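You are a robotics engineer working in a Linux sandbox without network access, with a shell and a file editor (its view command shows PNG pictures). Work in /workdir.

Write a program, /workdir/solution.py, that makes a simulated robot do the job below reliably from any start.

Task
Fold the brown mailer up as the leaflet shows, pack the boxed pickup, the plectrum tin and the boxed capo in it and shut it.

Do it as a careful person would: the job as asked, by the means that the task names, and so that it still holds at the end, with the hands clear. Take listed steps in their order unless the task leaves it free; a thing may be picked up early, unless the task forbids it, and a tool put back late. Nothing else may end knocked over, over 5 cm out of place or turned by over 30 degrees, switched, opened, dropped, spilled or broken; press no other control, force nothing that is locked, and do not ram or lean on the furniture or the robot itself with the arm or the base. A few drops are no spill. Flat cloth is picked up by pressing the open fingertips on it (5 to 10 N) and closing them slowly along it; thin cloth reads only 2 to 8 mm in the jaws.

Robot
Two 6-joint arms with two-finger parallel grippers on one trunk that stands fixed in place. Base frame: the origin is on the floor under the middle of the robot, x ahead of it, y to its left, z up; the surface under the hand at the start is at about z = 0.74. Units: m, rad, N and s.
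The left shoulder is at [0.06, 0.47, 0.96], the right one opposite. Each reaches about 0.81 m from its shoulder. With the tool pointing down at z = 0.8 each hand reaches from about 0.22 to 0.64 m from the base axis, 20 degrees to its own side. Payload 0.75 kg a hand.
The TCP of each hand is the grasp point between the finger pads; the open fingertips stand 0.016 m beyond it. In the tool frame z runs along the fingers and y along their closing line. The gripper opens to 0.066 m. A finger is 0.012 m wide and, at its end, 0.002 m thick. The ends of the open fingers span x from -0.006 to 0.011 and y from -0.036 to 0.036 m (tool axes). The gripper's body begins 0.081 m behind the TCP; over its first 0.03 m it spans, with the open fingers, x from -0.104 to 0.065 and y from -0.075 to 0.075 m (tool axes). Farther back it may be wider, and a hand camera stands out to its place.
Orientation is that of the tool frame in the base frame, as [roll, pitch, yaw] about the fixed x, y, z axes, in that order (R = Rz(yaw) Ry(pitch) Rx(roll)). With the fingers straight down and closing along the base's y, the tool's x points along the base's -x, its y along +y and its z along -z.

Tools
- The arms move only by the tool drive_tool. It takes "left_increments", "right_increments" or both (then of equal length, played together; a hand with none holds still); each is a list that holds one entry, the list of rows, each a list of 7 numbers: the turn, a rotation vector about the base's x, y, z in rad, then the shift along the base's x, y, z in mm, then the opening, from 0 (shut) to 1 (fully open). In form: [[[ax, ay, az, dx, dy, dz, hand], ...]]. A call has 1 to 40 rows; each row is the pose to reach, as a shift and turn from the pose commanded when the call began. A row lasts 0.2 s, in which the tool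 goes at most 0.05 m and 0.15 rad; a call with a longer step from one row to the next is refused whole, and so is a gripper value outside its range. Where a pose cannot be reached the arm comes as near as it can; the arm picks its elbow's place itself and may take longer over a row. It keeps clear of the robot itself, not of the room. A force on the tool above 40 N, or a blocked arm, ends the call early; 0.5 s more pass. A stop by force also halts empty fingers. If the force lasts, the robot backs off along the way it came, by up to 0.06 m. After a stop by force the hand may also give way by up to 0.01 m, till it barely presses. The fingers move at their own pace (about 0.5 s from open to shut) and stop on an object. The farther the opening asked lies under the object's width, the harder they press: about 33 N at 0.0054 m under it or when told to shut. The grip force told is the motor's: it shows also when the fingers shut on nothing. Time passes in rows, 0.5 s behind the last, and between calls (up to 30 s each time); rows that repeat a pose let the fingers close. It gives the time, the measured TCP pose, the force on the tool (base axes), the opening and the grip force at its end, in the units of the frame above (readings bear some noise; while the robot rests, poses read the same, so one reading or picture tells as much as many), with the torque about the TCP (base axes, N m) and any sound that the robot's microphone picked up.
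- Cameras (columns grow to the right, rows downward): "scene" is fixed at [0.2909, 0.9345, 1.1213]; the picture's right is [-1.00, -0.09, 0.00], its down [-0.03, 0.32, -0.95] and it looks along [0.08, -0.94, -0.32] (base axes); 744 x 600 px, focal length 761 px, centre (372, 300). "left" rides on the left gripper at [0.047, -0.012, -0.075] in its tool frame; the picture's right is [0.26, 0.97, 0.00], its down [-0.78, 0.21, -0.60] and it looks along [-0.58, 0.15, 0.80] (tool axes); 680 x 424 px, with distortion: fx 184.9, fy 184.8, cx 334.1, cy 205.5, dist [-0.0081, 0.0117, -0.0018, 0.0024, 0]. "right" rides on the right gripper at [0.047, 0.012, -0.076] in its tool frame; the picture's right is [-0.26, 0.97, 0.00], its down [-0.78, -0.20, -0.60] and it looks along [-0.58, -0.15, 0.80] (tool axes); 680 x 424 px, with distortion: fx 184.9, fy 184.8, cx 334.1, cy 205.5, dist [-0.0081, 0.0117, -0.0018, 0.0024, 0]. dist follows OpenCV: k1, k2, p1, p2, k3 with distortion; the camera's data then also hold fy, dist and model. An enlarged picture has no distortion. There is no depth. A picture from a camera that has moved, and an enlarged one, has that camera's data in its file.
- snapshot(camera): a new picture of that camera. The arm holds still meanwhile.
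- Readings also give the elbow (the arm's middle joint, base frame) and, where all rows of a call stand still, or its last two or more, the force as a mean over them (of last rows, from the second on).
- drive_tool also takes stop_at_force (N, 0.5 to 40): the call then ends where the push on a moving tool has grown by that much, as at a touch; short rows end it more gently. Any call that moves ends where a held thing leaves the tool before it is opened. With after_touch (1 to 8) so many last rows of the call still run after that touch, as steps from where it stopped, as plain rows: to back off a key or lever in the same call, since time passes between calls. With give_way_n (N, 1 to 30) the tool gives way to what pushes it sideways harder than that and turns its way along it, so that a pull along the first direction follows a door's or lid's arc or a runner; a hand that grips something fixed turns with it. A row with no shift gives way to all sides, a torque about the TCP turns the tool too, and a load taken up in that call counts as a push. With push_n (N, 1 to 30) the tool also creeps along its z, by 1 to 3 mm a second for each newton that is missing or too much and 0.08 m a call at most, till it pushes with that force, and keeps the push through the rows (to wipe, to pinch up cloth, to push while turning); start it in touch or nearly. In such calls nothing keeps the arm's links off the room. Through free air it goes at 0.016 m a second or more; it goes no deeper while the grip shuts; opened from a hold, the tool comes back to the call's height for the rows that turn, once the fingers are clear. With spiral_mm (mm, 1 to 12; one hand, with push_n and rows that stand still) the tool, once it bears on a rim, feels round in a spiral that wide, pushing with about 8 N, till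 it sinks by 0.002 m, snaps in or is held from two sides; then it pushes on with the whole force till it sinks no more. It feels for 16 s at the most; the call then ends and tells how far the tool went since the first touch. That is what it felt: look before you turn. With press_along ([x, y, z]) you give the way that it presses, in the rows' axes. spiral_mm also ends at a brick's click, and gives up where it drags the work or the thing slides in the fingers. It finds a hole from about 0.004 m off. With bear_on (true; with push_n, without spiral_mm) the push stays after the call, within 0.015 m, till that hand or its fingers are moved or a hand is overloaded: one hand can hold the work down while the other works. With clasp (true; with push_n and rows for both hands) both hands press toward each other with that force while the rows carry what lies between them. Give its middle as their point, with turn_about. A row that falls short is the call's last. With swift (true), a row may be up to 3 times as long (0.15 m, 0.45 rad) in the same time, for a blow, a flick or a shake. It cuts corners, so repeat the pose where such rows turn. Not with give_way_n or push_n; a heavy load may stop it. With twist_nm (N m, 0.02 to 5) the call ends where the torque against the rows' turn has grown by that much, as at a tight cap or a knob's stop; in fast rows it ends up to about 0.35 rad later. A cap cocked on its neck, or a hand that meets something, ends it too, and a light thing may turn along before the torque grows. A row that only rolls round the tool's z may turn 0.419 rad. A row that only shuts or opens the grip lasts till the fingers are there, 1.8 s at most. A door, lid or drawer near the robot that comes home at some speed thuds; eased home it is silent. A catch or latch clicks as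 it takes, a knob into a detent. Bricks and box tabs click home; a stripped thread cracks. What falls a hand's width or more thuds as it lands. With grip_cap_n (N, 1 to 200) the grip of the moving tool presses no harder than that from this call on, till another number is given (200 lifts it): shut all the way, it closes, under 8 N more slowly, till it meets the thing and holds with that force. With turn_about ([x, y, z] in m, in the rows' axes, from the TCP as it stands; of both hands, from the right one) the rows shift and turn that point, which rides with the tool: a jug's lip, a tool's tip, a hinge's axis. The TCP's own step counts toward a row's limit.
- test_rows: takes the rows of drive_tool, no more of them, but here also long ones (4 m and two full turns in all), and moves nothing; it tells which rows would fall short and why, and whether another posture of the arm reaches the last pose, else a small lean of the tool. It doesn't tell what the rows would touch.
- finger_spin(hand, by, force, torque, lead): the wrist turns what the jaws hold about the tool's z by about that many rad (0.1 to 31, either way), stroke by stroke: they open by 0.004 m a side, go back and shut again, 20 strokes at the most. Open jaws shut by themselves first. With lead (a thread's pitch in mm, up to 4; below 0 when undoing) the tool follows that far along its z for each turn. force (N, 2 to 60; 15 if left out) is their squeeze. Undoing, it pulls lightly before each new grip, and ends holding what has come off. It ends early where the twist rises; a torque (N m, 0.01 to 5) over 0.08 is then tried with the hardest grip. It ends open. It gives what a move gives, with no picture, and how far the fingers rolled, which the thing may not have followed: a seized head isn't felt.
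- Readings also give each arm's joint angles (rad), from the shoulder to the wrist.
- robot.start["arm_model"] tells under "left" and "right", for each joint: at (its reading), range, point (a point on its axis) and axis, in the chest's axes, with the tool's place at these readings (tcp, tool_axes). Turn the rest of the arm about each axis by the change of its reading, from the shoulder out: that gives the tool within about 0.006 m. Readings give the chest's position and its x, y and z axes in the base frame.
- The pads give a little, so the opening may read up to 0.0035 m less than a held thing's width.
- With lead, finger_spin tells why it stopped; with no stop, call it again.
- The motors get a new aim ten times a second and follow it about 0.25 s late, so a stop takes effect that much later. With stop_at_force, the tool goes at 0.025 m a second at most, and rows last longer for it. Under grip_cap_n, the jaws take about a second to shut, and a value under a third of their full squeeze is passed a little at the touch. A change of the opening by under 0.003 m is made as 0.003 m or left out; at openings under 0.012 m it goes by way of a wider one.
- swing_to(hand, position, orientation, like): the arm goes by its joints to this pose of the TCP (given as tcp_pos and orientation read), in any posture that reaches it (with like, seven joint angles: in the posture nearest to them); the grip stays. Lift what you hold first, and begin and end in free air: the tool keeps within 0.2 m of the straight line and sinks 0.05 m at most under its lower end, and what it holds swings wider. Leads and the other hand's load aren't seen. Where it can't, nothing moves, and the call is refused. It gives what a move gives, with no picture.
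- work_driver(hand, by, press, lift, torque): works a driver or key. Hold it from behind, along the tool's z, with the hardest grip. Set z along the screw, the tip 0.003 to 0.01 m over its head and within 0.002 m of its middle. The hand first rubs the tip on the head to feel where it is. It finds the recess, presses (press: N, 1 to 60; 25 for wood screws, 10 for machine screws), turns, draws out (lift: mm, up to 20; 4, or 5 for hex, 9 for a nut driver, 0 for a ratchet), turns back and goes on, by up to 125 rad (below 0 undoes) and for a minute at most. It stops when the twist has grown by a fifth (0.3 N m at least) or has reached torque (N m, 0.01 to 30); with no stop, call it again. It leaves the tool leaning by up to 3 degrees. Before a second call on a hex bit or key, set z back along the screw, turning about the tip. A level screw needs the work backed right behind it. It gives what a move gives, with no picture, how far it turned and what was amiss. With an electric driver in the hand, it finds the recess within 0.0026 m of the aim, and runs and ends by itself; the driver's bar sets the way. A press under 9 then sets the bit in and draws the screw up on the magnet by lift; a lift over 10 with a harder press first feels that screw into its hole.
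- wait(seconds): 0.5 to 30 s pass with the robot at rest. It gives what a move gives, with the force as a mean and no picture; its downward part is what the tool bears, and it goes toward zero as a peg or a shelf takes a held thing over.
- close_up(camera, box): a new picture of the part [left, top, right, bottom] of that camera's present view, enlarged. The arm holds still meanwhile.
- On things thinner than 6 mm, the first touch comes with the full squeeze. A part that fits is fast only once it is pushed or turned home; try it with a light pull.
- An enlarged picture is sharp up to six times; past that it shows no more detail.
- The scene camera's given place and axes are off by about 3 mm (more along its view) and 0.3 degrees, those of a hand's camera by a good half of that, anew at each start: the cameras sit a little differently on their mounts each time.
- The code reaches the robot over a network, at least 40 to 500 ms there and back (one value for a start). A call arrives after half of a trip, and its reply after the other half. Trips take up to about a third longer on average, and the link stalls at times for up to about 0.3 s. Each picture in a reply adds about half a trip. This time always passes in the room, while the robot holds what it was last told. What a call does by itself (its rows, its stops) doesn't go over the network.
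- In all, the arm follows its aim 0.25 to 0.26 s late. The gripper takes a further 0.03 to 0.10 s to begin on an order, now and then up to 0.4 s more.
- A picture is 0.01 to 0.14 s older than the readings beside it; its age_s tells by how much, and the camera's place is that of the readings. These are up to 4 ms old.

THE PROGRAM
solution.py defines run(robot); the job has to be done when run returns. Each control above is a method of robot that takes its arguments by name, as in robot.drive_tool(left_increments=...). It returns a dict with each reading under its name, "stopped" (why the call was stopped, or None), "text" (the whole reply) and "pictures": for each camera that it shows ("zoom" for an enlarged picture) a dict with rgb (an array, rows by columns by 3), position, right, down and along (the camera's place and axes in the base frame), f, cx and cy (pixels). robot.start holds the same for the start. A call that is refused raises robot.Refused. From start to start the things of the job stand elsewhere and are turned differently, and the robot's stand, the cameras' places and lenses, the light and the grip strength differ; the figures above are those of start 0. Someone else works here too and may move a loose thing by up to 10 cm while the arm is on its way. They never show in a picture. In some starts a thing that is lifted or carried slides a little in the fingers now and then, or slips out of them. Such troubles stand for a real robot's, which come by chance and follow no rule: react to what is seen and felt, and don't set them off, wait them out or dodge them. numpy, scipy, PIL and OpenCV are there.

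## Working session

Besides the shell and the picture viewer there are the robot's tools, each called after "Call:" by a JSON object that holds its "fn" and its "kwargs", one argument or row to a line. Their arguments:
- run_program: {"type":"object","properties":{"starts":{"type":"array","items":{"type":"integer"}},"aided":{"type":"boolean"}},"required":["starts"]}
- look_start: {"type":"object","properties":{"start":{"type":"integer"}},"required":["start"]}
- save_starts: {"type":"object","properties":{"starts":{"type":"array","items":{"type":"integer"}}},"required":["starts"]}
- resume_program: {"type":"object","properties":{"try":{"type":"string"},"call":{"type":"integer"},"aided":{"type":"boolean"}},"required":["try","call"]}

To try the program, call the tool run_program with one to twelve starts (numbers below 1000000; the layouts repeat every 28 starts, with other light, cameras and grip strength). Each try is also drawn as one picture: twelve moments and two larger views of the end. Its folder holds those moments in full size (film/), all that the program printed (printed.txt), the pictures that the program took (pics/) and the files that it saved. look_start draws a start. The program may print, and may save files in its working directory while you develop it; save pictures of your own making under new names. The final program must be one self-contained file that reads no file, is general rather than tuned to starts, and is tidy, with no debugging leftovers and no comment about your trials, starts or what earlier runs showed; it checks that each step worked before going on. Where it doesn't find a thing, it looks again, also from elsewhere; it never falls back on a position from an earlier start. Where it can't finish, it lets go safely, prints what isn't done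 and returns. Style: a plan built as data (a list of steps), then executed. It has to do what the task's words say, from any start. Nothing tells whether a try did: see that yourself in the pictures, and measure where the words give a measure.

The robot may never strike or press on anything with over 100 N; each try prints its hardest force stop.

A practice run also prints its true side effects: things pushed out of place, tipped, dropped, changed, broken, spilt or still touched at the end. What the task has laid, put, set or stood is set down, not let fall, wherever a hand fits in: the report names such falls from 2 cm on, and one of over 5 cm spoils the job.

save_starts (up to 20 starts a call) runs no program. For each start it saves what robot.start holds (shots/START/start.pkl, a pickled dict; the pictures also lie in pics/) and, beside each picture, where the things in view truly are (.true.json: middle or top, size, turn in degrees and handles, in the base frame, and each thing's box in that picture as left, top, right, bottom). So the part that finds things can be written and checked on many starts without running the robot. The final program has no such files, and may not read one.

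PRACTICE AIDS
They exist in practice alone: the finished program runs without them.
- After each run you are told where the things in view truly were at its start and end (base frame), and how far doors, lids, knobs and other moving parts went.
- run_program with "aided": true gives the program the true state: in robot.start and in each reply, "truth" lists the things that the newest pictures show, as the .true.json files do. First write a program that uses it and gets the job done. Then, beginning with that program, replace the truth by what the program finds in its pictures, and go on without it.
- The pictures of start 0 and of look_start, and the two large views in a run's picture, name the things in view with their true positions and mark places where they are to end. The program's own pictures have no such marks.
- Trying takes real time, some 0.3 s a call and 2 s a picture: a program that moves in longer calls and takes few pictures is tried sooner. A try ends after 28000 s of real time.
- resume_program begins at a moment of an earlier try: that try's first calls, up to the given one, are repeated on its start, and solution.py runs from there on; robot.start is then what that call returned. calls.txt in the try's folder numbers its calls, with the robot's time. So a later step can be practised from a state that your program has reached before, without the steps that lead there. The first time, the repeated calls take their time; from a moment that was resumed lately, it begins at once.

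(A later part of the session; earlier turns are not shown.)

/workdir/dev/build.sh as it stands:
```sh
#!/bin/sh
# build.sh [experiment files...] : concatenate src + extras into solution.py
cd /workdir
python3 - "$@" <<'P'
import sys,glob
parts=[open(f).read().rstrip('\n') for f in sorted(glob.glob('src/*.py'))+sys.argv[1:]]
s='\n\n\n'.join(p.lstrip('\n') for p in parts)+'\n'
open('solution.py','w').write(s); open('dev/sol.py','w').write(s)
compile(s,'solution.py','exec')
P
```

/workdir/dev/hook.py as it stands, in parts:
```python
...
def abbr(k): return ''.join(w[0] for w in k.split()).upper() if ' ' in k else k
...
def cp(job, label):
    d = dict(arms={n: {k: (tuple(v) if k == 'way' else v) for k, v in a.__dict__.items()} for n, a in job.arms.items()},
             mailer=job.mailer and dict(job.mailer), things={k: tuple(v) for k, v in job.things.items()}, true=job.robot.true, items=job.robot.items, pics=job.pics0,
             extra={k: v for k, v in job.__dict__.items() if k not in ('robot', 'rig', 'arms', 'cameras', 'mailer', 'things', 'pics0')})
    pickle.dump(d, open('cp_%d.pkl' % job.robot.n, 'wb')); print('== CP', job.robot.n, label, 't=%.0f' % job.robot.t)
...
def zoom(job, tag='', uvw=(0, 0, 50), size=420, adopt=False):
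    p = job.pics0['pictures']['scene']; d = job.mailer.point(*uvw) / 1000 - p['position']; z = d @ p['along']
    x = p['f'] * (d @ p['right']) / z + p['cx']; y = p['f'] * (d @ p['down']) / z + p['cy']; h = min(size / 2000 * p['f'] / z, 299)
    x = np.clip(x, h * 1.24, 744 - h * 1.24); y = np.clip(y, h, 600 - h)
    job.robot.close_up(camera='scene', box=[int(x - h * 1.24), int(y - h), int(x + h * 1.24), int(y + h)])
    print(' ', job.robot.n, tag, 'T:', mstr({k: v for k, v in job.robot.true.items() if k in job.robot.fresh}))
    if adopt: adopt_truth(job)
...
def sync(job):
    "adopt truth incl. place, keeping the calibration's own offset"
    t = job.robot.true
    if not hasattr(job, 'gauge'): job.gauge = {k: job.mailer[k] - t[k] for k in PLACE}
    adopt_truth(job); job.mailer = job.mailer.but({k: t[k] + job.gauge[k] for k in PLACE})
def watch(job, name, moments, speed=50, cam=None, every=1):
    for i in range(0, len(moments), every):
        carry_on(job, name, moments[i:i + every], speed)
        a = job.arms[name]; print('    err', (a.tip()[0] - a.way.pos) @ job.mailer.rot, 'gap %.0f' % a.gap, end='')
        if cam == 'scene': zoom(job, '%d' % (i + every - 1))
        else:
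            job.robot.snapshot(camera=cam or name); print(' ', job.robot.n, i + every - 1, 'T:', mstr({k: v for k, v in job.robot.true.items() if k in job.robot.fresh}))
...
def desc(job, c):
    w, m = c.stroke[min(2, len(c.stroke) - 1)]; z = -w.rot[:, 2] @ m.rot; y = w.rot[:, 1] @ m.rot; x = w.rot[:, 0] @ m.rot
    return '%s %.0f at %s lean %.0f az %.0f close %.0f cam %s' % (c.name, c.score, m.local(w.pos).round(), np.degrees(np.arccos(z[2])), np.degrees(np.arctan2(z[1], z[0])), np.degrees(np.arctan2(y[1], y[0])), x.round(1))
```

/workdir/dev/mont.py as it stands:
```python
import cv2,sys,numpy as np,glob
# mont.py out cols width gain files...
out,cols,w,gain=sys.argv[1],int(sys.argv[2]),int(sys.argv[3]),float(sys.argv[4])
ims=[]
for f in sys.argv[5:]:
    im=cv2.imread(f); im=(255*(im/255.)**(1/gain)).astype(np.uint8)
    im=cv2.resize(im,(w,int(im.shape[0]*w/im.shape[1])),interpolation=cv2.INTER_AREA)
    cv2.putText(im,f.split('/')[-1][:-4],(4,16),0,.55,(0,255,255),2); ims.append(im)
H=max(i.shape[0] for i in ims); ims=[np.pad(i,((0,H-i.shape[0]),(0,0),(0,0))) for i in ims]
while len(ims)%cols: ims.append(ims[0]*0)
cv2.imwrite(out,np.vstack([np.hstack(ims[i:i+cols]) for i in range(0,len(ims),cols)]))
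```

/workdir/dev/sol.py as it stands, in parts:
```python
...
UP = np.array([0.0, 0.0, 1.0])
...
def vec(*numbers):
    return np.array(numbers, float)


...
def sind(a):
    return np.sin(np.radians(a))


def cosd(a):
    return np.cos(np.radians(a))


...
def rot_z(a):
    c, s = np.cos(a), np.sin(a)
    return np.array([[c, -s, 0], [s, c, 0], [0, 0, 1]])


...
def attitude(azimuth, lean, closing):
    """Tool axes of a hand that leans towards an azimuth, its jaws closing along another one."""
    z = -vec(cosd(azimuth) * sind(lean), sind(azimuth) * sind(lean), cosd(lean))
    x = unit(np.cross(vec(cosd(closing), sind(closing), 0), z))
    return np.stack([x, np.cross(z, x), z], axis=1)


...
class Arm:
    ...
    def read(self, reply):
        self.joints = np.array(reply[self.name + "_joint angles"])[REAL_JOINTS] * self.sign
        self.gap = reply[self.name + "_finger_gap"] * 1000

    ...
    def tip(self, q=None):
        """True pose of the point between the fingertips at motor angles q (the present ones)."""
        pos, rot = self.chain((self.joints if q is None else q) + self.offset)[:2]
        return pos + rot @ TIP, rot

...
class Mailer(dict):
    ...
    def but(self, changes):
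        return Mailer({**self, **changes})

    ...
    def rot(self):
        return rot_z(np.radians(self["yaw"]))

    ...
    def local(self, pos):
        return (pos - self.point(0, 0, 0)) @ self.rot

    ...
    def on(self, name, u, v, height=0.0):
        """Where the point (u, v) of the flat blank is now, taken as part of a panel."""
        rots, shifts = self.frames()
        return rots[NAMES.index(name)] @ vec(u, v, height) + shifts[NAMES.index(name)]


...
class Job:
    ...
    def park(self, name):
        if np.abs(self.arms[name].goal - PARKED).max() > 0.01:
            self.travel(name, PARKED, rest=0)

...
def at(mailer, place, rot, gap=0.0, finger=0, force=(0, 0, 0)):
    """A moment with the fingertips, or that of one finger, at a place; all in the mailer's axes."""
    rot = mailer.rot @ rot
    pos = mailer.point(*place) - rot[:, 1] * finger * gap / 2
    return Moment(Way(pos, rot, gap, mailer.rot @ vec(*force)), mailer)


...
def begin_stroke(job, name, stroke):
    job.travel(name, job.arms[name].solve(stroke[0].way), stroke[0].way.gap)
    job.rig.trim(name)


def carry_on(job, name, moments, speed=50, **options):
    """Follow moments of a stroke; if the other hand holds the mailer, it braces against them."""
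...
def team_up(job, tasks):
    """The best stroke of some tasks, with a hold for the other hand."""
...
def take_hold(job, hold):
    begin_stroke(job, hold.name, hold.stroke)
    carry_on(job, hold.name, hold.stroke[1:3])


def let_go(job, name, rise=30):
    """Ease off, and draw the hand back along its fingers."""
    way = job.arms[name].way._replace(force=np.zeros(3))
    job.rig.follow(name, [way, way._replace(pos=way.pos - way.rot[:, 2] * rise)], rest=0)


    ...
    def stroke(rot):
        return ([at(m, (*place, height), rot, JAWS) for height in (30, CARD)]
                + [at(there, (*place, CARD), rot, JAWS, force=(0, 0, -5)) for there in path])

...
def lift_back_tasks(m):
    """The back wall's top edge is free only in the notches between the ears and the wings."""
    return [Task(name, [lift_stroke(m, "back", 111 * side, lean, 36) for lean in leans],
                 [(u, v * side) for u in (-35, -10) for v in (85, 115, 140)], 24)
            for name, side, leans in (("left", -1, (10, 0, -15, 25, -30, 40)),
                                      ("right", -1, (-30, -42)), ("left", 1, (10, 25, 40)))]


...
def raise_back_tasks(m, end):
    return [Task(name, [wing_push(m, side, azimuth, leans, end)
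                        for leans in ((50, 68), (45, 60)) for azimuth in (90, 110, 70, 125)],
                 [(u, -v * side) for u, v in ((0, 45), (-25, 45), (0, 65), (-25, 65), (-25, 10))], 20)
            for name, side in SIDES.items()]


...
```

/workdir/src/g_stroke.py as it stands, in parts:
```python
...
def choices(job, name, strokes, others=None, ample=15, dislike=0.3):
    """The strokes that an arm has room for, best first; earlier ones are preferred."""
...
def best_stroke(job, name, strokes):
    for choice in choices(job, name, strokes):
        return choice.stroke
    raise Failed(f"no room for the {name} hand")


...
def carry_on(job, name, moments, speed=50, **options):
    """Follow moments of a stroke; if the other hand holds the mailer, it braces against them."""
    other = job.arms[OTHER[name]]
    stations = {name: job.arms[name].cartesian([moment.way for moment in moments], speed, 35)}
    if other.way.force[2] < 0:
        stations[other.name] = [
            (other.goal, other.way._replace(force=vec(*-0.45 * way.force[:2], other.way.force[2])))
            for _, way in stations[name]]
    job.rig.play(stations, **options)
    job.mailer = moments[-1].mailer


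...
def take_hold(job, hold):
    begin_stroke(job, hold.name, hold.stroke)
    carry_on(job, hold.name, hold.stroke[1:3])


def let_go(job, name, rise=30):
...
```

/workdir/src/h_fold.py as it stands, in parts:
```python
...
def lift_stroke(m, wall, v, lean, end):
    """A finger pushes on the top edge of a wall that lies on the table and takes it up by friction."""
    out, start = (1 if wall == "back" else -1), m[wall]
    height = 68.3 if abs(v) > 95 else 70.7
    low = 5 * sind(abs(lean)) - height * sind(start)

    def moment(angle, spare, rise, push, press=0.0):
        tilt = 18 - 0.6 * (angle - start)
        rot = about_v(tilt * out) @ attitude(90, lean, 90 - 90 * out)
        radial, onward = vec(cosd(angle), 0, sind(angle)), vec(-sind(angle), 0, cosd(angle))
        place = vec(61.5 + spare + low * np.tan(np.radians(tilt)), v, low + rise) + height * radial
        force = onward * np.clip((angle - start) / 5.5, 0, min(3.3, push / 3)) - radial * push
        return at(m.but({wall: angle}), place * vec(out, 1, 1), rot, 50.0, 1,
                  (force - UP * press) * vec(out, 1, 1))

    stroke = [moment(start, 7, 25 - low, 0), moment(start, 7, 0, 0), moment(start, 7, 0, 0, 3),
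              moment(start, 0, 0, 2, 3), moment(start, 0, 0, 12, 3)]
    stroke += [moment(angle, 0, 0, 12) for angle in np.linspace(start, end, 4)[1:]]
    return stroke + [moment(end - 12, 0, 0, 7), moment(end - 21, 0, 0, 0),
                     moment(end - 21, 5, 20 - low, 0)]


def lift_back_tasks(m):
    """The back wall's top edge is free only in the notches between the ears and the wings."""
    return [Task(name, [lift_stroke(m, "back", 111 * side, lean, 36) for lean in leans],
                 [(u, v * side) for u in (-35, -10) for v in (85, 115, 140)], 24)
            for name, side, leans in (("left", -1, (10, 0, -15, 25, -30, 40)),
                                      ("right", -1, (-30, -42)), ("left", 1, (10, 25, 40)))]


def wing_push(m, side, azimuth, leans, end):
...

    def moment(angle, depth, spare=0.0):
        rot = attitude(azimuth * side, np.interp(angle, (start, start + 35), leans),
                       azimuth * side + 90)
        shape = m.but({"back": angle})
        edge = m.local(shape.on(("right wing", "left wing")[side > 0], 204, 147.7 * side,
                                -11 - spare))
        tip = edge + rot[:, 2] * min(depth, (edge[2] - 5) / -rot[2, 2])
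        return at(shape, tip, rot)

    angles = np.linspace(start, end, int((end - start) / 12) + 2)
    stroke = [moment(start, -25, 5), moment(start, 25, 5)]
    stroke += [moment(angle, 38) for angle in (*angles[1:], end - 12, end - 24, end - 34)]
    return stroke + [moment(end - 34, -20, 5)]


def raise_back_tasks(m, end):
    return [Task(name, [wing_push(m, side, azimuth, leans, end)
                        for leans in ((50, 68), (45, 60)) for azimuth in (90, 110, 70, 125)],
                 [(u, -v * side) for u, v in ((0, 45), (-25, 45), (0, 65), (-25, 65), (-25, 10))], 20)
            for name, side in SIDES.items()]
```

```bash
cd /workdir && cat >> dev/hook.py <<'E'
def T(job,*keys): return ' '.join('%s=%.1f'%(abbr(k),job.robot.true[k]) for k in keys)
def do(job, tasks, speed=40, every=None, cam='scene', split=None, keep=False):
    work,hold=team_up(job,tasks); print(desc(job,work),'|',desc(job,hold))
    take_hold(job,hold); begin_stroke(job,work.name,work.stroke)
    if every: watch(job,work.name,work.stroke[1:],speed,cam,every)
    else: carry_on(job,work.name,work.stroke[1:],speed)
    zoom(job,'after'); sync(job)
    job.park(work.name); let_go(job,hold.name); job.park(hold.name); zoom(job,'free'); sync(job)
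E
cat > dev/x.py <<'E'
RESUME = ('011_start2',39)
def experiment(job):
    sync(job)
    do(job,lift_back_tasks(job.mailer),35); cp(job,'lifted')
    if job.mailer['back']<11: do(job,lift_back_tasks(job.mailer),35); cp(job,'lifted')
    do(job,raise_back_tasks(job.mailer,118),60,2); cp(job,'raised')
E
sh dev/build.sh dev/hook.py dev/x.py
```

```text
(no output)
```

Call:
{"fn": "resume_program", "kwargs": {
  "try": "011_start2",
  "call": 39,
  "aided": true
}}

```text
start 2: the program ran to its end; ended at 170 s after 22 calls; force stops 0; side effects: wj box front is still touched; picture: runs/021_start2/film.png
truly, at the start (base frame, m): brown mailer middle [0.307, 0.152, 0.741], turned -79.0 degrees; boxed pickup middle [0.437, -0.263, 0.758], turned -101.0 degrees; brown mailer inside top [0.311, 0.153, 0.743], turned -79.0 degrees; plectrum tin middle [0.358, -0.243, 0.756], turned -110.0 degrees; boxed capo middle [0.282, -0.224, 0.756], turned -99.0 degrees; brown mailer back wall middle [0.402, 0.17, 0.741], turned to -0.0 degrees (shut 90.0, open 0.0); brown mailer right outer wall middle [0.331, 0.021, 0.741], turned to 0.0 degrees (shut 90.0, open 0.0); brown mailer right back ear middle [0.423, 0.049, 0.741], turned to 0.0 degrees (shut 90.0, open 0.0); brown mailer right wall top middle [0.338, -0.018, 0.741], turned to 0.0 degrees (shut 90.0, open 0.0); brown mailer front wall middle [0.212, 0.135, 0.741], turned to 0.0 degrees (shut 90.0, open 0.0); brown mailer right front ear middle [0.235, 0.014, 0.741], turned to -0.0 degrees (shut 90.0, open 0.0); brown mailer right inner wall middle [0.345, -0.055, 0.741], turned to 0.0 degrees (shut 90.0, open 0.0); brown mailer lid middle [0.496, 0.188, 0.741], turned to -0.0 degrees (shut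 90.0, open 0.0); brown mailer right lid wing middle [0.517, 0.076, 0.741], turned to 0.0 degrees (shut 90.0, open 0.0); brown mailer left outer wall middle [0.282, 0.284, 0.741], turned to 0.0 degrees (shut 90.0, open 0.0); brown mailer left back ear middle [0.378, 0.29, 0.741], turned to 0.0 degrees (shut 90.0, open 0.0)
truly, at the end (base frame, m): brown mailer middle [0.293, 0.155, 0.751], turned -78.0 degrees; boxed pickup middle [0.437, -0.263, 0.758], turned -101.0 degrees; brown mailer inside top [0.297, 0.156, 0.752], turned -78.0 degrees; plectrum tin middle [0.358, -0.243, 0.756], turned -110.0 degrees; boxed capo middle [0.282, -0.224, 0.756], turned -99.0 degrees
truly, parts that move: brown mailer back wall turns from 90 (shut) to 0 (open) degrees: -0 at the start, -0 to 10 on the way, 10 at the end; brown mailer right outer wall turns from 90 (shut) to 0 (open) degrees: 0 at the start, 0 to 0 on the way, 0 at the end; brown mailer right back ear turns from 90 (shut) to 0 (open) degrees: 0 at the start, 0 to 1.2 on the way, 1.2 at the end; brown mailer right wall top turns from 90 (shut) to 0 (open) degrees: 0 at the start, 0 to 0 on the way, -0 at the end; brown mailer front wall turns from 90 (shut) to 0 (open) degrees: 0 at the start, 0 to 0 on the way, 0 at the end; brown mailer right front ear turns from 90 (shut) to 0 (open) degrees: -0 at the start, -0 to 0.1 on the way, 0.1 at the end; brown mailer right inner wall turns from 90 (shut) to 0 (open) degrees: 0 at the start, 0 to 0 on the way, -0 at the end; brown mailer lid turns from 90 (shut) to 0 (open) degrees: -0 at the start, -1 to -0 on the way, -0.9 at the end
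left 15 at [ 113. -111.    9.] lean 21 az 30 close 0 cam [-0.1  1.  -0.2] | right 5 at [-35. -85.   7.] lean 52 az -98 close 172 cam [-0.1 -0.6 -0.8]
  46 after T: x=296 y=150 yaw=13 back=4
  50 free T: x=294 y=154 yaw=12 z=5 tilt=4
== CP 50 lifted t=130
left 15 at [ 111. -111.    9.] lean 21 az 30 close -0 cam [-0.1  1.  -0.2] | right 5 at [-35. -85.   7.] lean 52 az -98 close 172 cam [-0.1 -0.6 -0.8]
  57 after T: x=292 y=154 yaw=13 back=10
  61 free T: x=293 y=155 yaw=12 z=10 tilt=9
== CP 61 lifted t=170
Traceback (most recent call last):
  File "solution.py", line 1074, in run
    try: experiment(job)
         ~~~~~~~~~~^^^^^
  File "solution.py", line 1136, in experiment
    do(job,raise_back_tasks(job.mailer,118),60,2); cp(job,'raised')
    ~~^^^^^^^^^^^^^^^^^^^^^^^^^^^^^^^^^^^^^^^^^^^
  File "solution.py", line 1123, in do
    work,hold=team_up(job,tasks); print(desc(job,work),'|',desc(job,hold))
              ~~~~~~~^^^^^^^^^^^
  File "solution.py", line 929, in team_up
    raise Failed("no room for both hands")
<run_path>.Failed: no room for both hands
```

```bash
cd /workdir && python3 dev/mont.py dev/m.png 2 800 1.4 runs/021_start2/pics/*zoom.png; cat runs/021_start2/calls.txt | sed -n 40,62p | tr '\n' ';'
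```

```text
40 99.1 s drive_tool;41 100.1 s drive_tool;42 103.5 s drive_tool;43 108.5 s drive_tool;44 109.5 s drive_tool;45 115.7 s drive_tool;46 115.8 s close_up;47 120.3 s drive_tool;48 123.5 s drive_tool;49 130.5 s drive_tool;50 130.6 s close_up;51 138.4 s drive_tool;52 139.4 s drive_tool;53 142.8 s drive_tool;54 147.6 s drive_tool;55 148.6 s drive_tool;56 155.2 s drive_tool;57 155.3 s close_up;58 159.8 s drive_tool;59 163.0 s drive_tool;60 170.0 s drive_tool;61 170.0 s close_up;
```

View /workdir/dev/m.png

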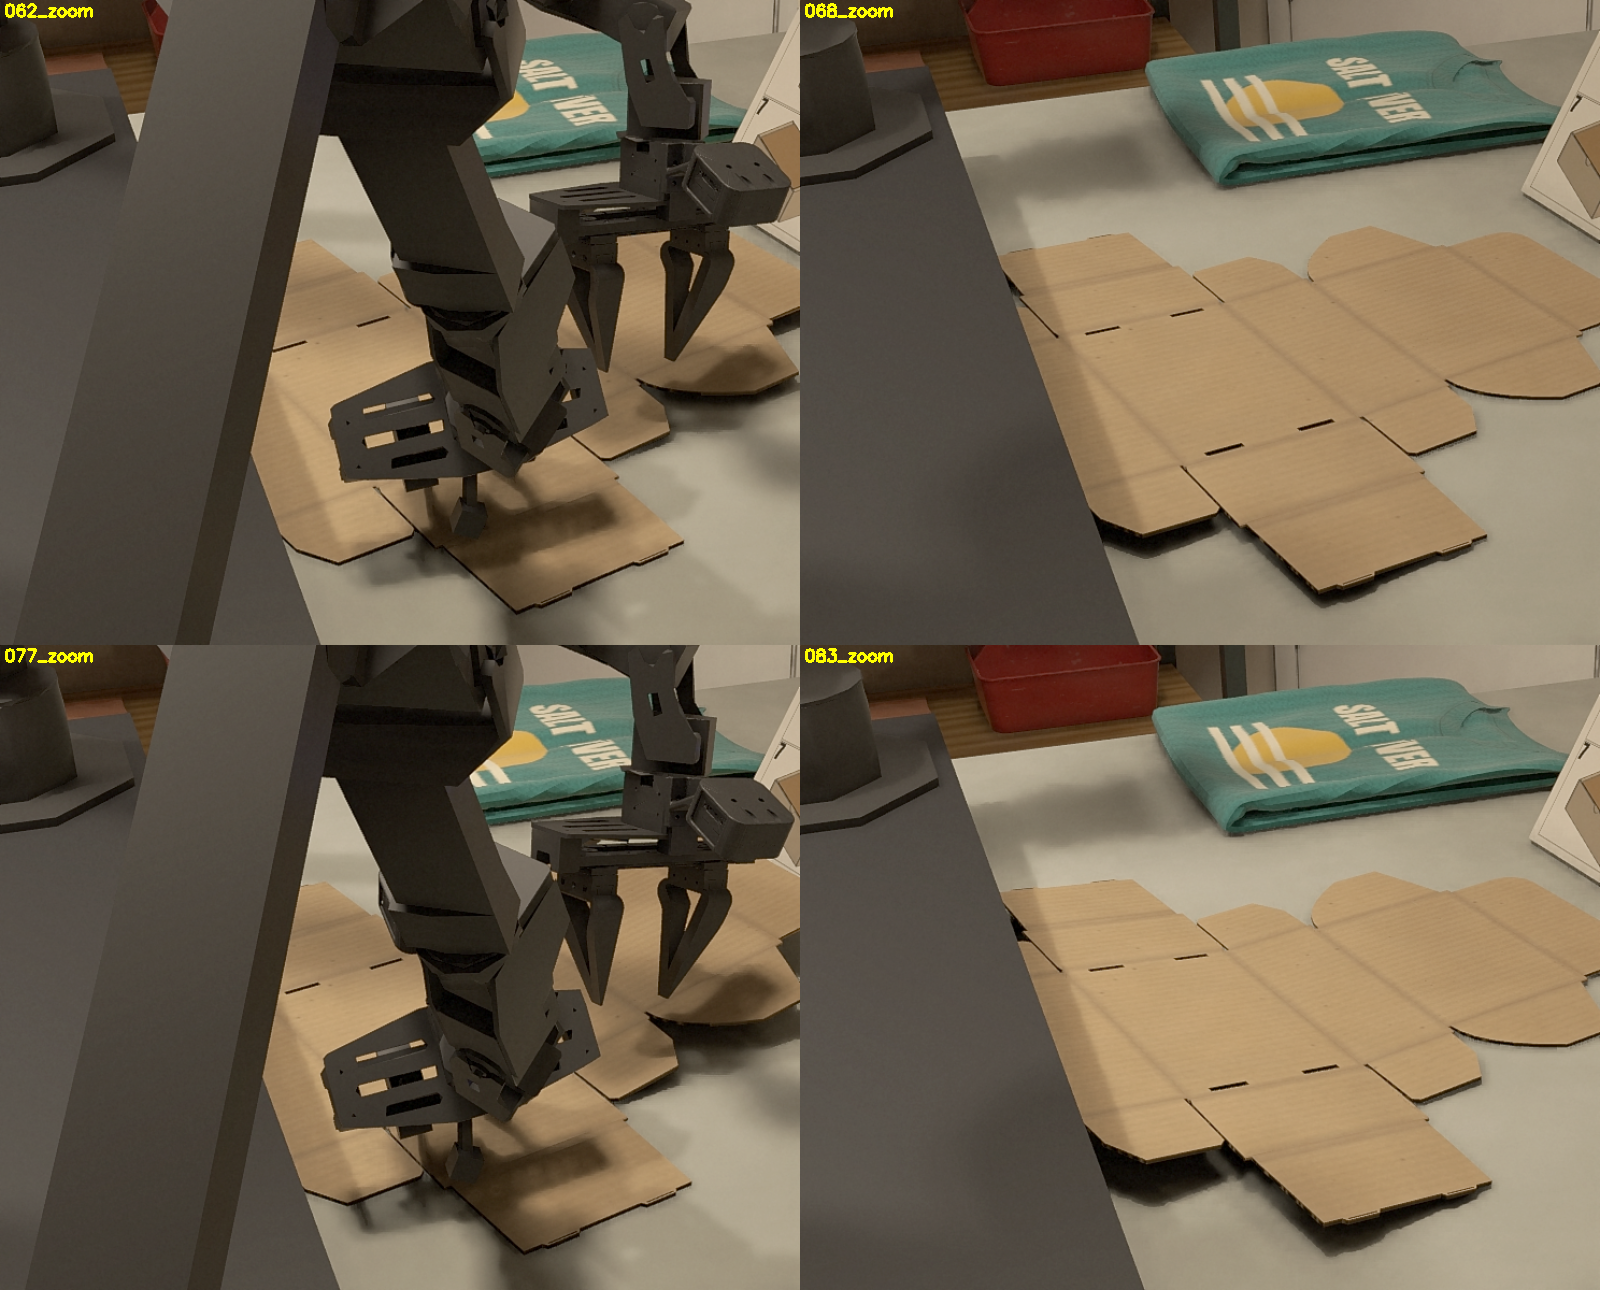

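```bash
cd /workdir
sed -i 's/-0.45 \* way.force/-0.75 * way.force/' src/g_stroke.py
cat > dev/x.py <<'E'
RESUME = ('011_start2',39)
def experiment(job):
    sync(job)
    work,hold=team_up(job,lift_back_tasks(job.mailer)); print(desc(job,work),'|',desc(job,hold))
    take_hold(job,hold); job.robot.snapshot(camera='left'); sync(job); cp(job,'held')
    for k in range(2):
        m=job.mailer; st=best_stroke(job,'left',lift_back_tasks(m)[0].strokes); begin_stroke(job,'left',st)
        def show(tag):
            job.robot.snapshot(camera='left'); a=job.arms['left']; p,r=a.tip(); f=m.local(p+r[:,1]*np.sign(r[:,1]@m.rot[:,0])*a.gap/2)
            print('  ',job.robot.n,tag,f,'r %.1f a %.1f'%(np.hypot(f[0]-61.5,f[2]-1),np.degrees(np.arctan2(f[2]-1,f[0]-61.5))),'gap %.1f'%a.gap,T(job,'x','y','yaw','back','right back ear','lid'))
        for a,b in ((1,5),(5,8),(8,10),(10,11)): carry_on(job,'left',st[a:b],35); show(b-1)
        sync(job); cp(job,'lifted')
        if job.mailer['back']>11: break
    for end in (118,100,80):
        c=choices(job,'left',raise_back_tasks(job.mailer,end)[0].strokes)
        if c: break
    print(end,desc(job,c[0])); st=c[0].stroke; begin_stroke(job,'left',st); watch(job,'left',st[1:],60,'scene',2); sync(job); cp(job,'raised')
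E
sh dev/build.sh dev/hook.py dev/x.py
```

```text
(no output)
```

Call:
{"fn": "resume_program", "kwargs": {
  "try": "011_start2",
  "call": 39,
  "aided": true
}}

```text
start 2: the program ran to its end; ended at 112 s after 7 calls; force stops 1, the hardest at 47 N; side effects: wj box right back ear is still touched; picture: runs/022_start2/film.png
truly, at the start (base frame, m): brown mailer middle [0.307, 0.152, 0.741], turned -79.0 degrees; boxed pickup middle [0.437, -0.263, 0.758], turned -101.0 degrees; brown mailer inside top [0.311, 0.153, 0.743], turned -79.0 degrees; plectrum tin middle [0.358, -0.243, 0.756], turned -110.0 degrees; boxed capo middle [0.282, -0.224, 0.756], turned -99.0 degrees; brown mailer back wall middle [0.402, 0.17, 0.741], turned to -0.0 degrees (shut 90.0, open 0.0); brown mailer right outer wall middle [0.331, 0.021, 0.741], turned to 0.0 degrees (shut 90.0, open 0.0); brown mailer right back ear middle [0.423, 0.049, 0.741], turned to 0.0 degrees (shut 90.0, open 0.0); brown mailer right wall top middle [0.338, -0.018, 0.741], turned to 0.0 degrees (shut 90.0, open 0.0); brown mailer front wall middle [0.212, 0.135, 0.741], turned to 0.0 degrees (shut 90.0, open 0.0); brown mailer right front ear middle [0.235, 0.014, 0.741], turned to -0.0 degrees (shut 90.0, open 0.0); brown mailer right inner wall middle [0.345, -0.055, 0.741], turned to 0.0 degrees (shut 90.0, open 0.0); brown mailer lid middle [0.496, 0.188, 0.741], turned to -0.0 degrees (shut 90.0, open 0.0); brown mailer right lid wing middle [0.517, 0.076, 0.741], turned to 0.0 degrees (shut 90.0, open 0.0); brown mailer left outer wall middle [0.282, 0.284, 0.741], turned to 0.0 degrees (shut 90.0, open 0.0); brown mailer left back ear middle [0.378, 0.29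, 0.741], turned to 0.0 degrees (shut 90.0, open 0.0)
truly, at the end (base frame, m): brown mailer middle [0.306, 0.154, 0.742], turned -79.0 degrees; boxed pickup middle [0.437, -0.263, 0.758], turned -101.0 degrees; brown mailer inside top [0.31, 0.154, 0.743], turned -79.0 degrees; plectrum tin middle [0.358, -0.243, 0.756], turned -110.0 degrees; boxed capo middle [0.282, -0.224, 0.756], turned -99.0 degrees; brown mailer right back ear middle [0.423, 0.051, 0.742], turned to -0.0 degrees (shut 90.0, open 0.0); brown mailer right outer wall middle [0.331, 0.022, 0.742], turned to 0.0 degrees (shut 90.0, open 0.0); brown mailer right front ear middle [0.235, 0.016, 0.741], turned to 0.0 degrees (shut 90.0, open 0.0); brown mailer right wall top middle [0.338, -0.016, 0.742], turned to -0.0 degrees (shut 90.0, open 0.0); brown mailer right lid wing middle [0.517, 0.077, 0.742], turned to 0.0 degrees (shut 90.0, open 0.0); brown mailer back wall middle [0.402, 0.172, 0.742], turned to -0.0 degrees (shut 90.0, open 0.0); brown mailer right inner wall middle [0.345, -0.054, 0.742], turned to -0.0 degrees (shut 90.0, open 0.0); brown mailer front wall middle [0.211, 0.136, 0.741], turned to 0.0 degrees (shut 90.0, open 0.0); brown mailer lid middle [0.495, 0.189, 0.742], turned to 0.0 degrees (shut 90.0, open 0.0); brown mailer tuck flap middle [0.586, 0.206, 0.742], turned to 0.0 degrees (shut 90.0, open 0.0); brown mailer left back ear middle [0.378, 0.292, 0.742], turned to 0.0 degrees (shut 90.0, open 0.0)
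truly, parts that move: brown mailer back wall turns from 90 (shut) to 0 (open) degrees: -0 at the start, -0 to -0 on the way, -0 at the end; brown mailer right outer wall turns from 90 (shut) to 0 (open) degrees: 0 at the start, 0 to 0 on the way, 0 at the end; brown mailer right back ear turns from 90 (shut) to 0 (open) degrees: 0 at the start, 0 to 0 on the way, -0 at the end; brown mailer right wall top turns from 90 (shut) to 0 (open) degrees: 0 at the start, 0 to 0 on the way, -0 at the end; brown mailer front wall turns from 90 (shut) to 0 (open) degrees: 0 at the start, 0 to 0 on the way, 0 at the end; brown mailer right front ear turns from 90 (shut) to 0 (open) degrees: -0 at the start, -0 to -0 on the way, 0 at the end; brown mailer right inner wall turns from 90 (shut) to 0 (open) degrees: 0 at the start, 0 to 0 on the way, -0 at the end; brown mailer lid turns from 90 (shut) to 0 (open) degrees: -0 at the start, -0 to -0 on the way, 0 at the end
left 15 at [ 113. -111.    9.] lean 21 az 30 close 0 cam [-0.1  1.  -0.2] | right 5 at [-35. -85.   7.] lean 52 az -98 close 172 cam [-0.1 -0.6 -0.8]
== CP 43 held t=104
  STOP 46 stopped in row 12 (right hand): the force on the tool passed its limit at 47 N (the readings are from after the stop); the commanded pose is now the measured one
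Traceback (most recent call last):
  File "solution.py", line 1074, in run
    try: experiment(job)
         ~~~~~~~~~~^^^^^
  File "solution.py", line 1141, in experiment
    for a,b in ((1,5),(5,8),(8,10),(10,11)): carry_on(job,'left',st[a:b],35); show(b-1)
                                             ~~~~~~~~^^^^^^^^^^^^^^^^^^^^^^^
  File "solution.py", line 887, in carry_on
    job.rig.play(stations, **options)
    ~~~~~~~~~~~~^^^^^^^^^^^^^^^^^^^^^
  File "solution.py", line 255, in play
    raise Failed(self.reply["stopped"])
<run_path>.Failed: stopped in row 12 (right hand): the force on the tool passed its limit at 47 N (the readings are from after the stop); the commanded pose is now the measured one
```

```bash
cd /workdir && python3 - <<'E'
s=open('src/g_stroke.py').read()
s=s.replace('''        stations[other.name] = [
            (other.goal, other.way._replace(force=vec(*-0.75 * way.force[:2], other.way.force[2])))
            for _, way in stations[name]]
''','''        yielding = rot_z(other.goal[0])[:, 1]
        stations[other.name] = [
            (other.goal, other.way._replace(
                force=UP * other.way.force[2] - 0.75 * yielding * (yielding @ way.force)))
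            for _, way in stations[name]]
''')
s=s.replace('''    carry_on(job, hold.name, hold.stroke[1:3])
''','''    carry_on(job, hold.name, hold.stroke[1:3])
    job.arms[hold.name].sliding *= 0.3
''')
open('src/g_stroke.py','w').write(s)
s=open('src/h_fold.py').read()
s=s.replace("0, 0, 12, 3)","0, 0, 11, 3)").replace("moment(angle, 0, 0, 12)","moment(angle, 0, 0, 11)").replace("(85, 115, 140)], 24)","(85, 115, 140)], 20)")
open('src/h_fold.py','w').write(s)
E
sed -i "s/T(job,'x','y','yaw','back','right back ear','lid'))/T(job,'x','y','yaw','back','right back ear','lid'),np.array(job.rig.reply['right_contact_force']),np.array(job.rig.reply['left_contact_force']))/" dev/x.py
sh dev/build.sh dev/hook.py dev/x.py
```

```text
(no output)
```

Call:
{"fn": "resume_program", "kwargs": {
  "try": "011_start2",
  "call": 39,
  "aided": true
}}

```text
start 2: the program ran to its end; ended at 163 s after 41 calls; force stops 0; side effects: wj box is still touched; picture: runs/023_start2/film.png
truly, at the start (base frame, m): brown mailer middle [0.307, 0.152, 0.741], turned -79.0 degrees; boxed pickup middle [0.437, -0.263, 0.758], turned -101.0 degrees; brown mailer inside top [0.311, 0.153, 0.743], turned -79.0 degrees; plectrum tin middle [0.358, -0.243, 0.756], turned -110.0 degrees; boxed capo middle [0.282, -0.224, 0.756], turned -99.0 degrees; brown mailer back wall middle [0.402, 0.17, 0.741], turned to -0.0 degrees (shut 90.0, open 0.0); brown mailer right outer wall middle [0.331, 0.021, 0.741], turned to 0.0 degrees (shut 90.0, open 0.0); brown mailer right back ear middle [0.423, 0.049, 0.741], turned to 0.0 degrees (shut 90.0, open 0.0); brown mailer right wall top middle [0.338, -0.018, 0.741], turned to 0.0 degrees (shut 90.0, open 0.0); brown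 mailer front wall middle [0.212, 0.135, 0.741], turned to 0.0 degrees (shut 90.0, open 0.0); brown mailer right front ear middle [0.235, 0.014, 0.741], turned to -0.0 degrees (shut 90.0, open 0.0); brown mailer right inner wall middle [0.345, -0.055, 0.741], turned to 0.0 degrees (shut 90.0, open 0.0); brown mailer lid middle [0.496, 0.188, 0.741], turned to -0.0 degrees (shut 90.0, open 0.0); brown mailer right lid wing middle [0.517, 0.076, 0.741], turned to 0.0 degrees (shut 90.0, open 0.0); brown mailer left outer wall middle [0.282, 0.284, 0.741], turned to 0.0 degrees (shut 90.0, open 0.0); brown mailer left back ear middle [0.378, 0.29, 0.741], turned to 0.0 degrees (shut 90.0, open 0.0)
truly, at the end (base frame, m): brown mailer middle [0.31, 0.15, 0.741], turned -82.0 degrees; boxed pickup middle [0.437, -0.263, 0.758], turned -101.0 degrees; brown mailer inside top [0.314, 0.151, 0.743], turned -82.0 degrees; plectrum tin middle [0.358, -0.243, 0.756], turned -110.0 degrees; boxed capo middle [0.282, -0.224, 0.756], turned -99.0 degrees; brown mailer right outer wall middle [0.328, 0.017, 0.742], turned to 0.5 degrees (shut 90.0, open 0.0); brown mailer right front ear middle [0.232, 0.016, 0.742], turned to 1.3 degrees (shut 90.0, open 0.0); brown mailer right wall top middle [0.333, -0.021, 0.742], turned to 0.0 degrees (shut 90.0, open 0.0); brown mailer front wall middle [0.214, 0.137, 0.742], turned to 0.0 degrees (shut 90.0, open 0.0); brown mailer right inner wall middle [0.339, -0.059, 0.743], turned to 0.0 degrees (shut 90.0, open 0.0); brown mailer right back ear middle [0.421, 0.042, 0.747], turned to 1.2 degrees (shut 90.0, open 0.0); brown mailer back wall middle [0.406, 0.163, 0.747], turned to 8.7 degrees (shut 90.0, open 0.0); brown mailer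 left wall top middle [0.286, 0.321, 0.742], turned to 0.0 degrees (shut 90.0, open 0.0); brown mailer left inner wall middle [0.281, 0.359, 0.742], turned to 0.0 degrees (shut 90.0, open 0.0); brown mailer left outer wall middle [0.292, 0.283, 0.742], turned to 0.2 degrees (shut 90.0, open 0.0); brown mailer left lid wing middle [0.484, 0.289, 0.76], turned to 0.0 degrees (shut 90.0, open 0.0)
truly, parts that move: brown mailer back wall turns from 90 (shut) to 0 (open) degrees: -0 at the start, -0 to 37.7 on the way, 8.7 at the end; brown mailer right outer wall turns from 90 (shut) to 0 (open) degrees: 0 at the start, 0 to 0.5 on the way, 0.5 at the end; brown mailer right back ear turns from 90 (shut) to 0 (open) degrees: 0 at the start, -0.5 to 9.8 on the way, 1.2 at the end; brown mailer right wall top turns from 90 (shut) to 0 (open) degrees: 0 at the start, 0 to 0 on the way, 0 at the end; brown mailer front wall turns from 90 (shut) to 0 (open) degrees: 0 at the start, 0 to 0 on the way, 0 at the end; brown mailer right front ear turns from 90 (shut) to 0 (open) degrees: -0 at the start, -0 to 1.3 on the way, 1.3 at the end; brown mailer right inner wall turns from 90 (shut) to 0 (open) degrees: 0 at the start, 0 to 0 on the way, 0 at the end; brown mailer lid turns from 90 (shut) to 0 (open) degrees: -0 at the start, -2.1 to 0.1 on the way, 0.1 at the end
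left 15 at [ 113. -111.    9.] lean 21 az 30 close 0 cam [-0.1  1.  -0.2] | right 5 at [-35. -85.   7.] lean 52 az -98 close 172 cam [-0.1 -0.6 -0.8]
== CP 43 held t=103
   47 4 [ 128.8 -108.7    1. ] r 67.3 a 0.0 gap 52.6 x=305.0 y=153.0 yaw=11.0 back=0.0 RBE=0.0 lid=-0.0 [-9.5 -0.6 32.6] [23.9 -4.9 -4.6]
   49 7 [ 117.  -104.9   40.3] r 68.0 a 35.3 gap 52.2 x=302.0 y=153.0 yaw=12.0 back=33.7 RBE=9.3 lid=-0.0 [-10.2   3.3  29.1] [22.6 -2.9  2.8]
   51 9 [ 127.8 -109.8   17.3] r 68.3 a 13.8 gap 50.0 x=303.0 y=153.0 yaw=12.0 back=7.4 RBE=-0.0 lid=-2.1 [-1.7  1.4 25.8] [-8.9  7.3  2.3]
   53 10 [ 131.5 -110.4   32.6] r 76.8 a 24.3 gap 50.0 x=303.0 y=153.0 yaw=12.0 back=7.4 RBE=-0.0 lid=-2.1 [-2.   0.3 25.9] [-0.1 -0.2 -5.6]
== CP 53 lifted t=118
   57 4 [ 128.7 -107.7    4.4] r 67.2 a 2.9 gap 52.6 x=301.0 y=154.0 yaw=13.0 back=8.5 RBE=-0.5 lid=-2.0 [-10.9   0.3  28.9] [25.1 -3.7 -1.3]
   59 7 [ 116.1 -107.6   36.3] r 65.0 a 32.9 gap 52.2 x=301.0 y=154.0 yaw=13.0 back=37.7 RBE=9.8 lid=-2.0 [-12.3  -2.8  30.6] [23.3 -4.3  3.1]
   61 9 [ 127.8 -108.4    9.6] r 66.8 a 7.4 gap 50.0 x=301.0 y=153.0 yaw=13.0 back=14.1 RBE=3.0 lid=-2.0 [-3.1 -1.5 26.9] [-9.6 10.3  1.4]
   63 10 [ 131.7 -109.3   35.9] r 78.4 a 26.4 gap 50.0 x=301.0 y=153.0 yaw=13.0 back=11.6 RBE=1.2 lid=-1.8 [-2.2 -2.4 31.4] [-0.1 -2.  -6.6]
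== CP 63 lifted t=135
118 left 14 at [186. 118.  24.] lean 56 az 70 close -20 cam [ 0.2  0.5 -0.8]
    err [13.6 15.2  1.9] gap 0  68 1 T: x=307 y=151 yaw=9 back=14 LW=6
    err [-1.4 -0.5 -0.6] gap 0  70 3 T: x=310 y=150 yaw=8 back=9
    err [-1.9 -0.1 -0.9] gap 0  72 5 T: x=310 y=150 yaw=8 back=9
    err [-2.3  0.  -0.7] gap 0  74 7 T: x=310 y=150 yaw=8 back=9
    err [-1.9  0.4  0.7] gap 0  76 9 T: x=310 y=150 yaw=8 back=9
    err [-4.2 -0.4 -1.3] gap 0  78 11 T: x=310 y=150 yaw=8 back=9
    err [-2.6  1.  -2.9] gap 0  80 13 T: x=310 y=150 yaw=8 back=9
== CP 80 raised t=163
```

```bash
cd /workdir
python3 - <<'E'
s=open('src/h_fold.py').read()
s=s.replace("def lift_back_tasks(m):","def lift_back_tasks(m, end):").replace("111 * side, lean, 36)","111 * side, lean, end)").replace("(85, 115, 140)], 20)","(80, 115, 140)], 17)")
s=s.replace('''    return stroke + [moment(end - 12, 0, 0, 7), moment(end - 21, 0, 0, 0),
                     moment(end - 21, 5, 20 - low, 0)]''','''    return stroke + [moment(end - 14, 0, 0, 7), moment(end - 26, 0, 0, 0),
                     moment(end - 26, 7, 0, 0), moment(end - 26, 7, 22 - low, 0)]''')
a=s.index("    def moment(angle, depth, spare=0.0):"); b=s.index("def raise_back_tasks")
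s=s[:a]+'''    def moment(angle, depth, spare=0.0):
        rot = attitude(azimuth * side, np.interp(angle, (start, start + 35), leans),
                       azimuth * side + 90)
        shape = m.but({"back": angle})
        edge = m.local(shape.on(("right wing", "left wing")[side > 0], 204, 147.7 * side,
                                -12 - spare))
        return at(shape, edge + rot[:, 2] * depth, rot)

    depth = min(36, (143 * sind(start) - 27) / cosd(leans[0]))
    angles = np.linspace(start, end, int((end - start) / 12) + 2)
    stroke = [moment(start, -25, 10), moment(start, depth, 10)]
    stroke += [moment(angle, depth) for angle in (*angles, end - 12, end - 24, end - 36)]
    return stroke + [moment(end - 36, depth, 10), moment(end - 36, -20, 10)]


'''+s[b:]
open('src/h_fold.py','w').write(s)
E
cat > dev/x.py <<'E'
RESUME = ('011_start2',39)
def experiment(job):
    sync(job)
    work,hold=team_up(job,lift_back_tasks(job.mailer,36)); print(desc(job,work),'|',desc(job,hold))
    take_hold(job,hold); job.robot.snapshot(camera='left'); sync(job); cp(job,'held')
    for end in (36,54):
        m=job.mailer; st=best_stroke(job,'left',lift_back_tasks(m,end)[0].strokes); begin_stroke(job,'left',st)
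        def show(tag):
            job.robot.snapshot(camera='left'); a=job.arms['left']; p,r=a.tip(); f=m.local(p+r[:,1]*np.sign(r[:,1]@m.rot[:,0])*a.gap/2)
            print('  ',job.robot.n,tag,f,'r %.1f a %.1f'%(np.hypot(f[0]-61.5,f[2]-1),np.degrees(np.arctan2(f[2]-1,f[0]-61.5))),'gap %.1f'%a.gap,T(job,'x','y','yaw','back','right back ear','lid'),np.array(job.rig.reply['right_contact_force']),np.array(job.rig.reply['left_contact_force']))
        for a,b in ((1,8),(8,12)): carry_on(job,'left',st[a:b],35); show(b-1)
        sync(job); cp(job,'lifted')
    for end in (122,100,80):
        c=choices(job,'left',raise_back_tasks(job.mailer,end)[0].strokes)
        if c: break
    print(end,desc(job,c[0])); st=c[0].stroke; begin_stroke(job,'left',st); watch(job,'left',st[1:],60,'scene',2); sync(job); cp(job,'raised')
E
sh dev/build.sh dev/hook.py dev/x.py
```

```text
(no output)
```

Call:
{"fn": "resume_program", "kwargs": {
  "try": "011_start2",
  "call": 39,
  "aided": true
}}

```text
start 2: the program ran to its end; ended at 157 s after 34 calls; force stops 0; side effects: wj box is still touched; wj box right side is still touched; picture: runs/024_start2/film.png
truly, at the start (base frame, m): brown mailer middle [0.307, 0.152, 0.741], turned -79.0 degrees; boxed pickup middle [0.437, -0.263, 0.758], turned -101.0 degrees; brown mailer inside top [0.311, 0.153, 0.743], turned -79.0 degrees; plectrum tin middle [0.358, -0.243, 0.756], turned -110.0 degrees; boxed capo middle [0.282, -0.224, 0.756], turned -99.0 degrees; brown mailer back wall middle [0.402, 0.17, 0.741], turned to -0.0 degrees (shut 90.0, open 0.0); brown mailer right outer wall middle [0.331, 0.021, 0.741], turned to 0.0 degrees (shut 90.0, open 0.0); brown mailer right back ear middle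 [0.423, 0.049, 0.741], turned to 0.0 degrees (shut 90.0, open 0.0); brown mailer right wall top middle [0.338, -0.018, 0.741], turned to 0.0 degrees (shut 90.0, open 0.0); brown mailer front wall middle [0.212, 0.135, 0.741], turned to 0.0 degrees (shut 90.0, open 0.0); brown mailer right front ear middle [0.235, 0.014, 0.741], turned to -0.0 degrees (shut 90.0, open 0.0); brown mailer right inner wall middle [0.345, -0.055, 0.741], turned to 0.0 degrees (shut 90.0, open 0.0); brown mailer lid middle [0.496, 0.188, 0.741], turned to -0.0 degrees (shut 90.0, open 0.0); brown mailer right lid wing middle [0.517, 0.076, 0.741], turned to 0.0 degrees (shut 90.0, open 0.0); brown mailer left outer wall middle [0.282, 0.284, 0.741], turned to 0.0 degrees (shut 90.0, open 0.0); brown mailer left back ear middle [0.378, 0.29, 0.741], turned to 0.0 degrees (shut 90.0, open 0.0)
truly, at the end (base frame, m): brown mailer middle [0.29, 0.147, 0.742], turned -76.0 degrees; boxed pickup middle [0.437, -0.263, 0.758], turned -101.0 degrees; brown mailer inside top [0.294, 0.148, 0.743], turned -76.0 degrees; plectrum tin middle [0.358, -0.243, 0.756], turned -110.0 degrees; boxed capo middle [0.282, -0.224, 0.756], turned -99.0 degrees; brown mailer right outer wall middle [0.321, 0.017, 0.741], turned to 0.0 degrees (shut 90.0, open 0.0); brown mailer right wall top middle [0.331, -0.021, 0.741], turned to 0.0 degrees (shut 90.0, open 0.0); brown mailer right front ear middle [0.226, 0.005, 0.742], turned to 1.2 degrees (shut 90.0, open 0.0); brown mailer right back ear middle [0.411, 0.051, 0.75], turned to 1.3 degrees (shut 90.0, open 0.0); brown mailer right inner wall middle [0.34, -0.058, 0.742], turned to -0.0 degrees (shut 90.0, open 0.0); brown mailer front wall middle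 [0.196, 0.124, 0.742], turned to 0.0 degrees (shut 90.0, open 0.0); brown mailer back wall middle [0.383, 0.17, 0.75], turned to 13.0 degrees (shut 90.0, open 0.0); brown mailer left back ear middle [0.353, 0.289, 0.749], turned to -0.0 degrees (shut 90.0, open 0.0); brown mailer left lid wing middle [0.446, 0.301, 0.776], turned to 17.1 degrees (shut 90.0, open 0.0); brown mailer left wall top middle [0.249, 0.315, 0.742], turned to -0.2 degrees (shut 90.0, open 0.0); brown mailer left inner wall middle [0.24, 0.352, 0.742], turned to -0.1 degrees (shut 90.0, open 0.0)
truly, parts that move: brown mailer back wall turns from 90 (shut) to 0 (open) degrees: -0 at the start, -0 to 48.5 on the way, 13 at the end; brown mailer right outer wall turns from 90 (shut) to 0 (open) degrees: 0 at the start, 0 to 1.9 on the way, 0 at the end; brown mailer right back ear turns from 90 (shut) to 0 (open) degrees: 0 at the start, 0 to 11.7 on the way, 1.3 at the end; brown mailer right wall top turns from 90 (shut) to 0 (open) degrees: 0 at the start, 0 to 0 on the way, 0 at the end; brown mailer front wall turns from 90 (shut) to 0 (open) degrees: 0 at the start, 0 to 0 on the way, 0 at the end; brown mailer right front ear turns from 90 (shut) to 0 (open) degrees: -0 at the start, -0 to 1.8 on the way, 1.2 at the end; brown mailer right inner wall turns from 90 (shut) to 0 (open) degrees: 0 at the start, 0 to 0 on the way, -0 at the end; brown mailer lid turns from 90 (shut) to 0 (open) degrees: -0 at the start, -0.9 to 6.5 on the way, 6.5 at the end
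left 15 at [ 113. -111.    9.] lean 21 az 30 close 0 cam [-0.1  1.  -0.2] | right 5 at [-35. -80.   7.] lean 52 az -98 close 172 cam [-0.1 -0.6 -0.8]
== CP 43 held t=103
   47 7 [ 109.3 -106.8   41.5] r 62.6 a 40.3 gap 52.2 x=295.0 y=148.0 yaw=13.0 back=33.5 RBE=9.0 lid=-0.0 [-3.1  5.9 21.2] [20.8 -4.   0.5]
   49 11 [ 137.3 -108.2   30.9] r 81.5 a 21.5 gap 50.0 x=295.0 y=148.0 yaw=13.0 back=8.2 RBE=1.2 lid=-0.1 [ 3.1  4.1 18. ] [ 0.6  0.2 -6. ]
== CP 49 lifted t=116
   53 7 [ 104.1 -106.8   51. ] r 65.7 a 49.5 gap 52.2 x=290.0 y=147.0 yaw=14.0 back=48.5 RBE=11.7 lid=-0.8 [-7.3 -2.7 24.2] [19.2 -1.9  7.1]
   55 11 [ 127.9 -109.3   51.2] r 83.2 a 37.0 gap 50.0 x=290.0 y=147.0 yaw=14.0 back=17.0 RBE=1.3 lid=-0.8 [ 2.2 -0.6 20.6] [-1.2 -1.  -6.7]
== CP 55 lifted t=132
122 left 13 at [201. 133.  16.] lean 45 az 90 close -0 cam [ 0.   0.7 -0.7]
    err [11.5 10.9 -1.1] gap 0  59 1 T: x=291 y=147 yaw=13 z=2 back=15 LW=-5
    err [11.1  8.   1.8] gap 0  61 3 T: x=291 y=147 yaw=13 z=4 tilt=2 back=29 RO=2 RFE=2 lid=3 LW=12
    err [8.9 4.2 0.4] gap 0  63 5 T: x=291 y=147 yaw=13 z=4 tilt=2 back=45 RO=2 RFE=2 lid=6 LW=26
    err [ 2.9 -0.9  0.3] gap 0  65 7 T: x=290 y=147 yaw=14 back=13 LW=17
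    err [4.  0.1 1.2] gap 0  67 9 T: x=290 y=147 yaw=14 back=13
    err [ 1.8  0.1 -0.2] gap 0  69 11 T: x=290 y=147 yaw=14 back=13
    err [ 2.6  0.2 -0.1] gap 0  71 13 T: x=290 y=147 yaw=14 back=13 LW=17
    err [ 3.2  0.7 -0.2] gap 0  73 15 T: x=290 y=147 yaw=14 back=13 LW=17
== CP 73 raised t=157
```

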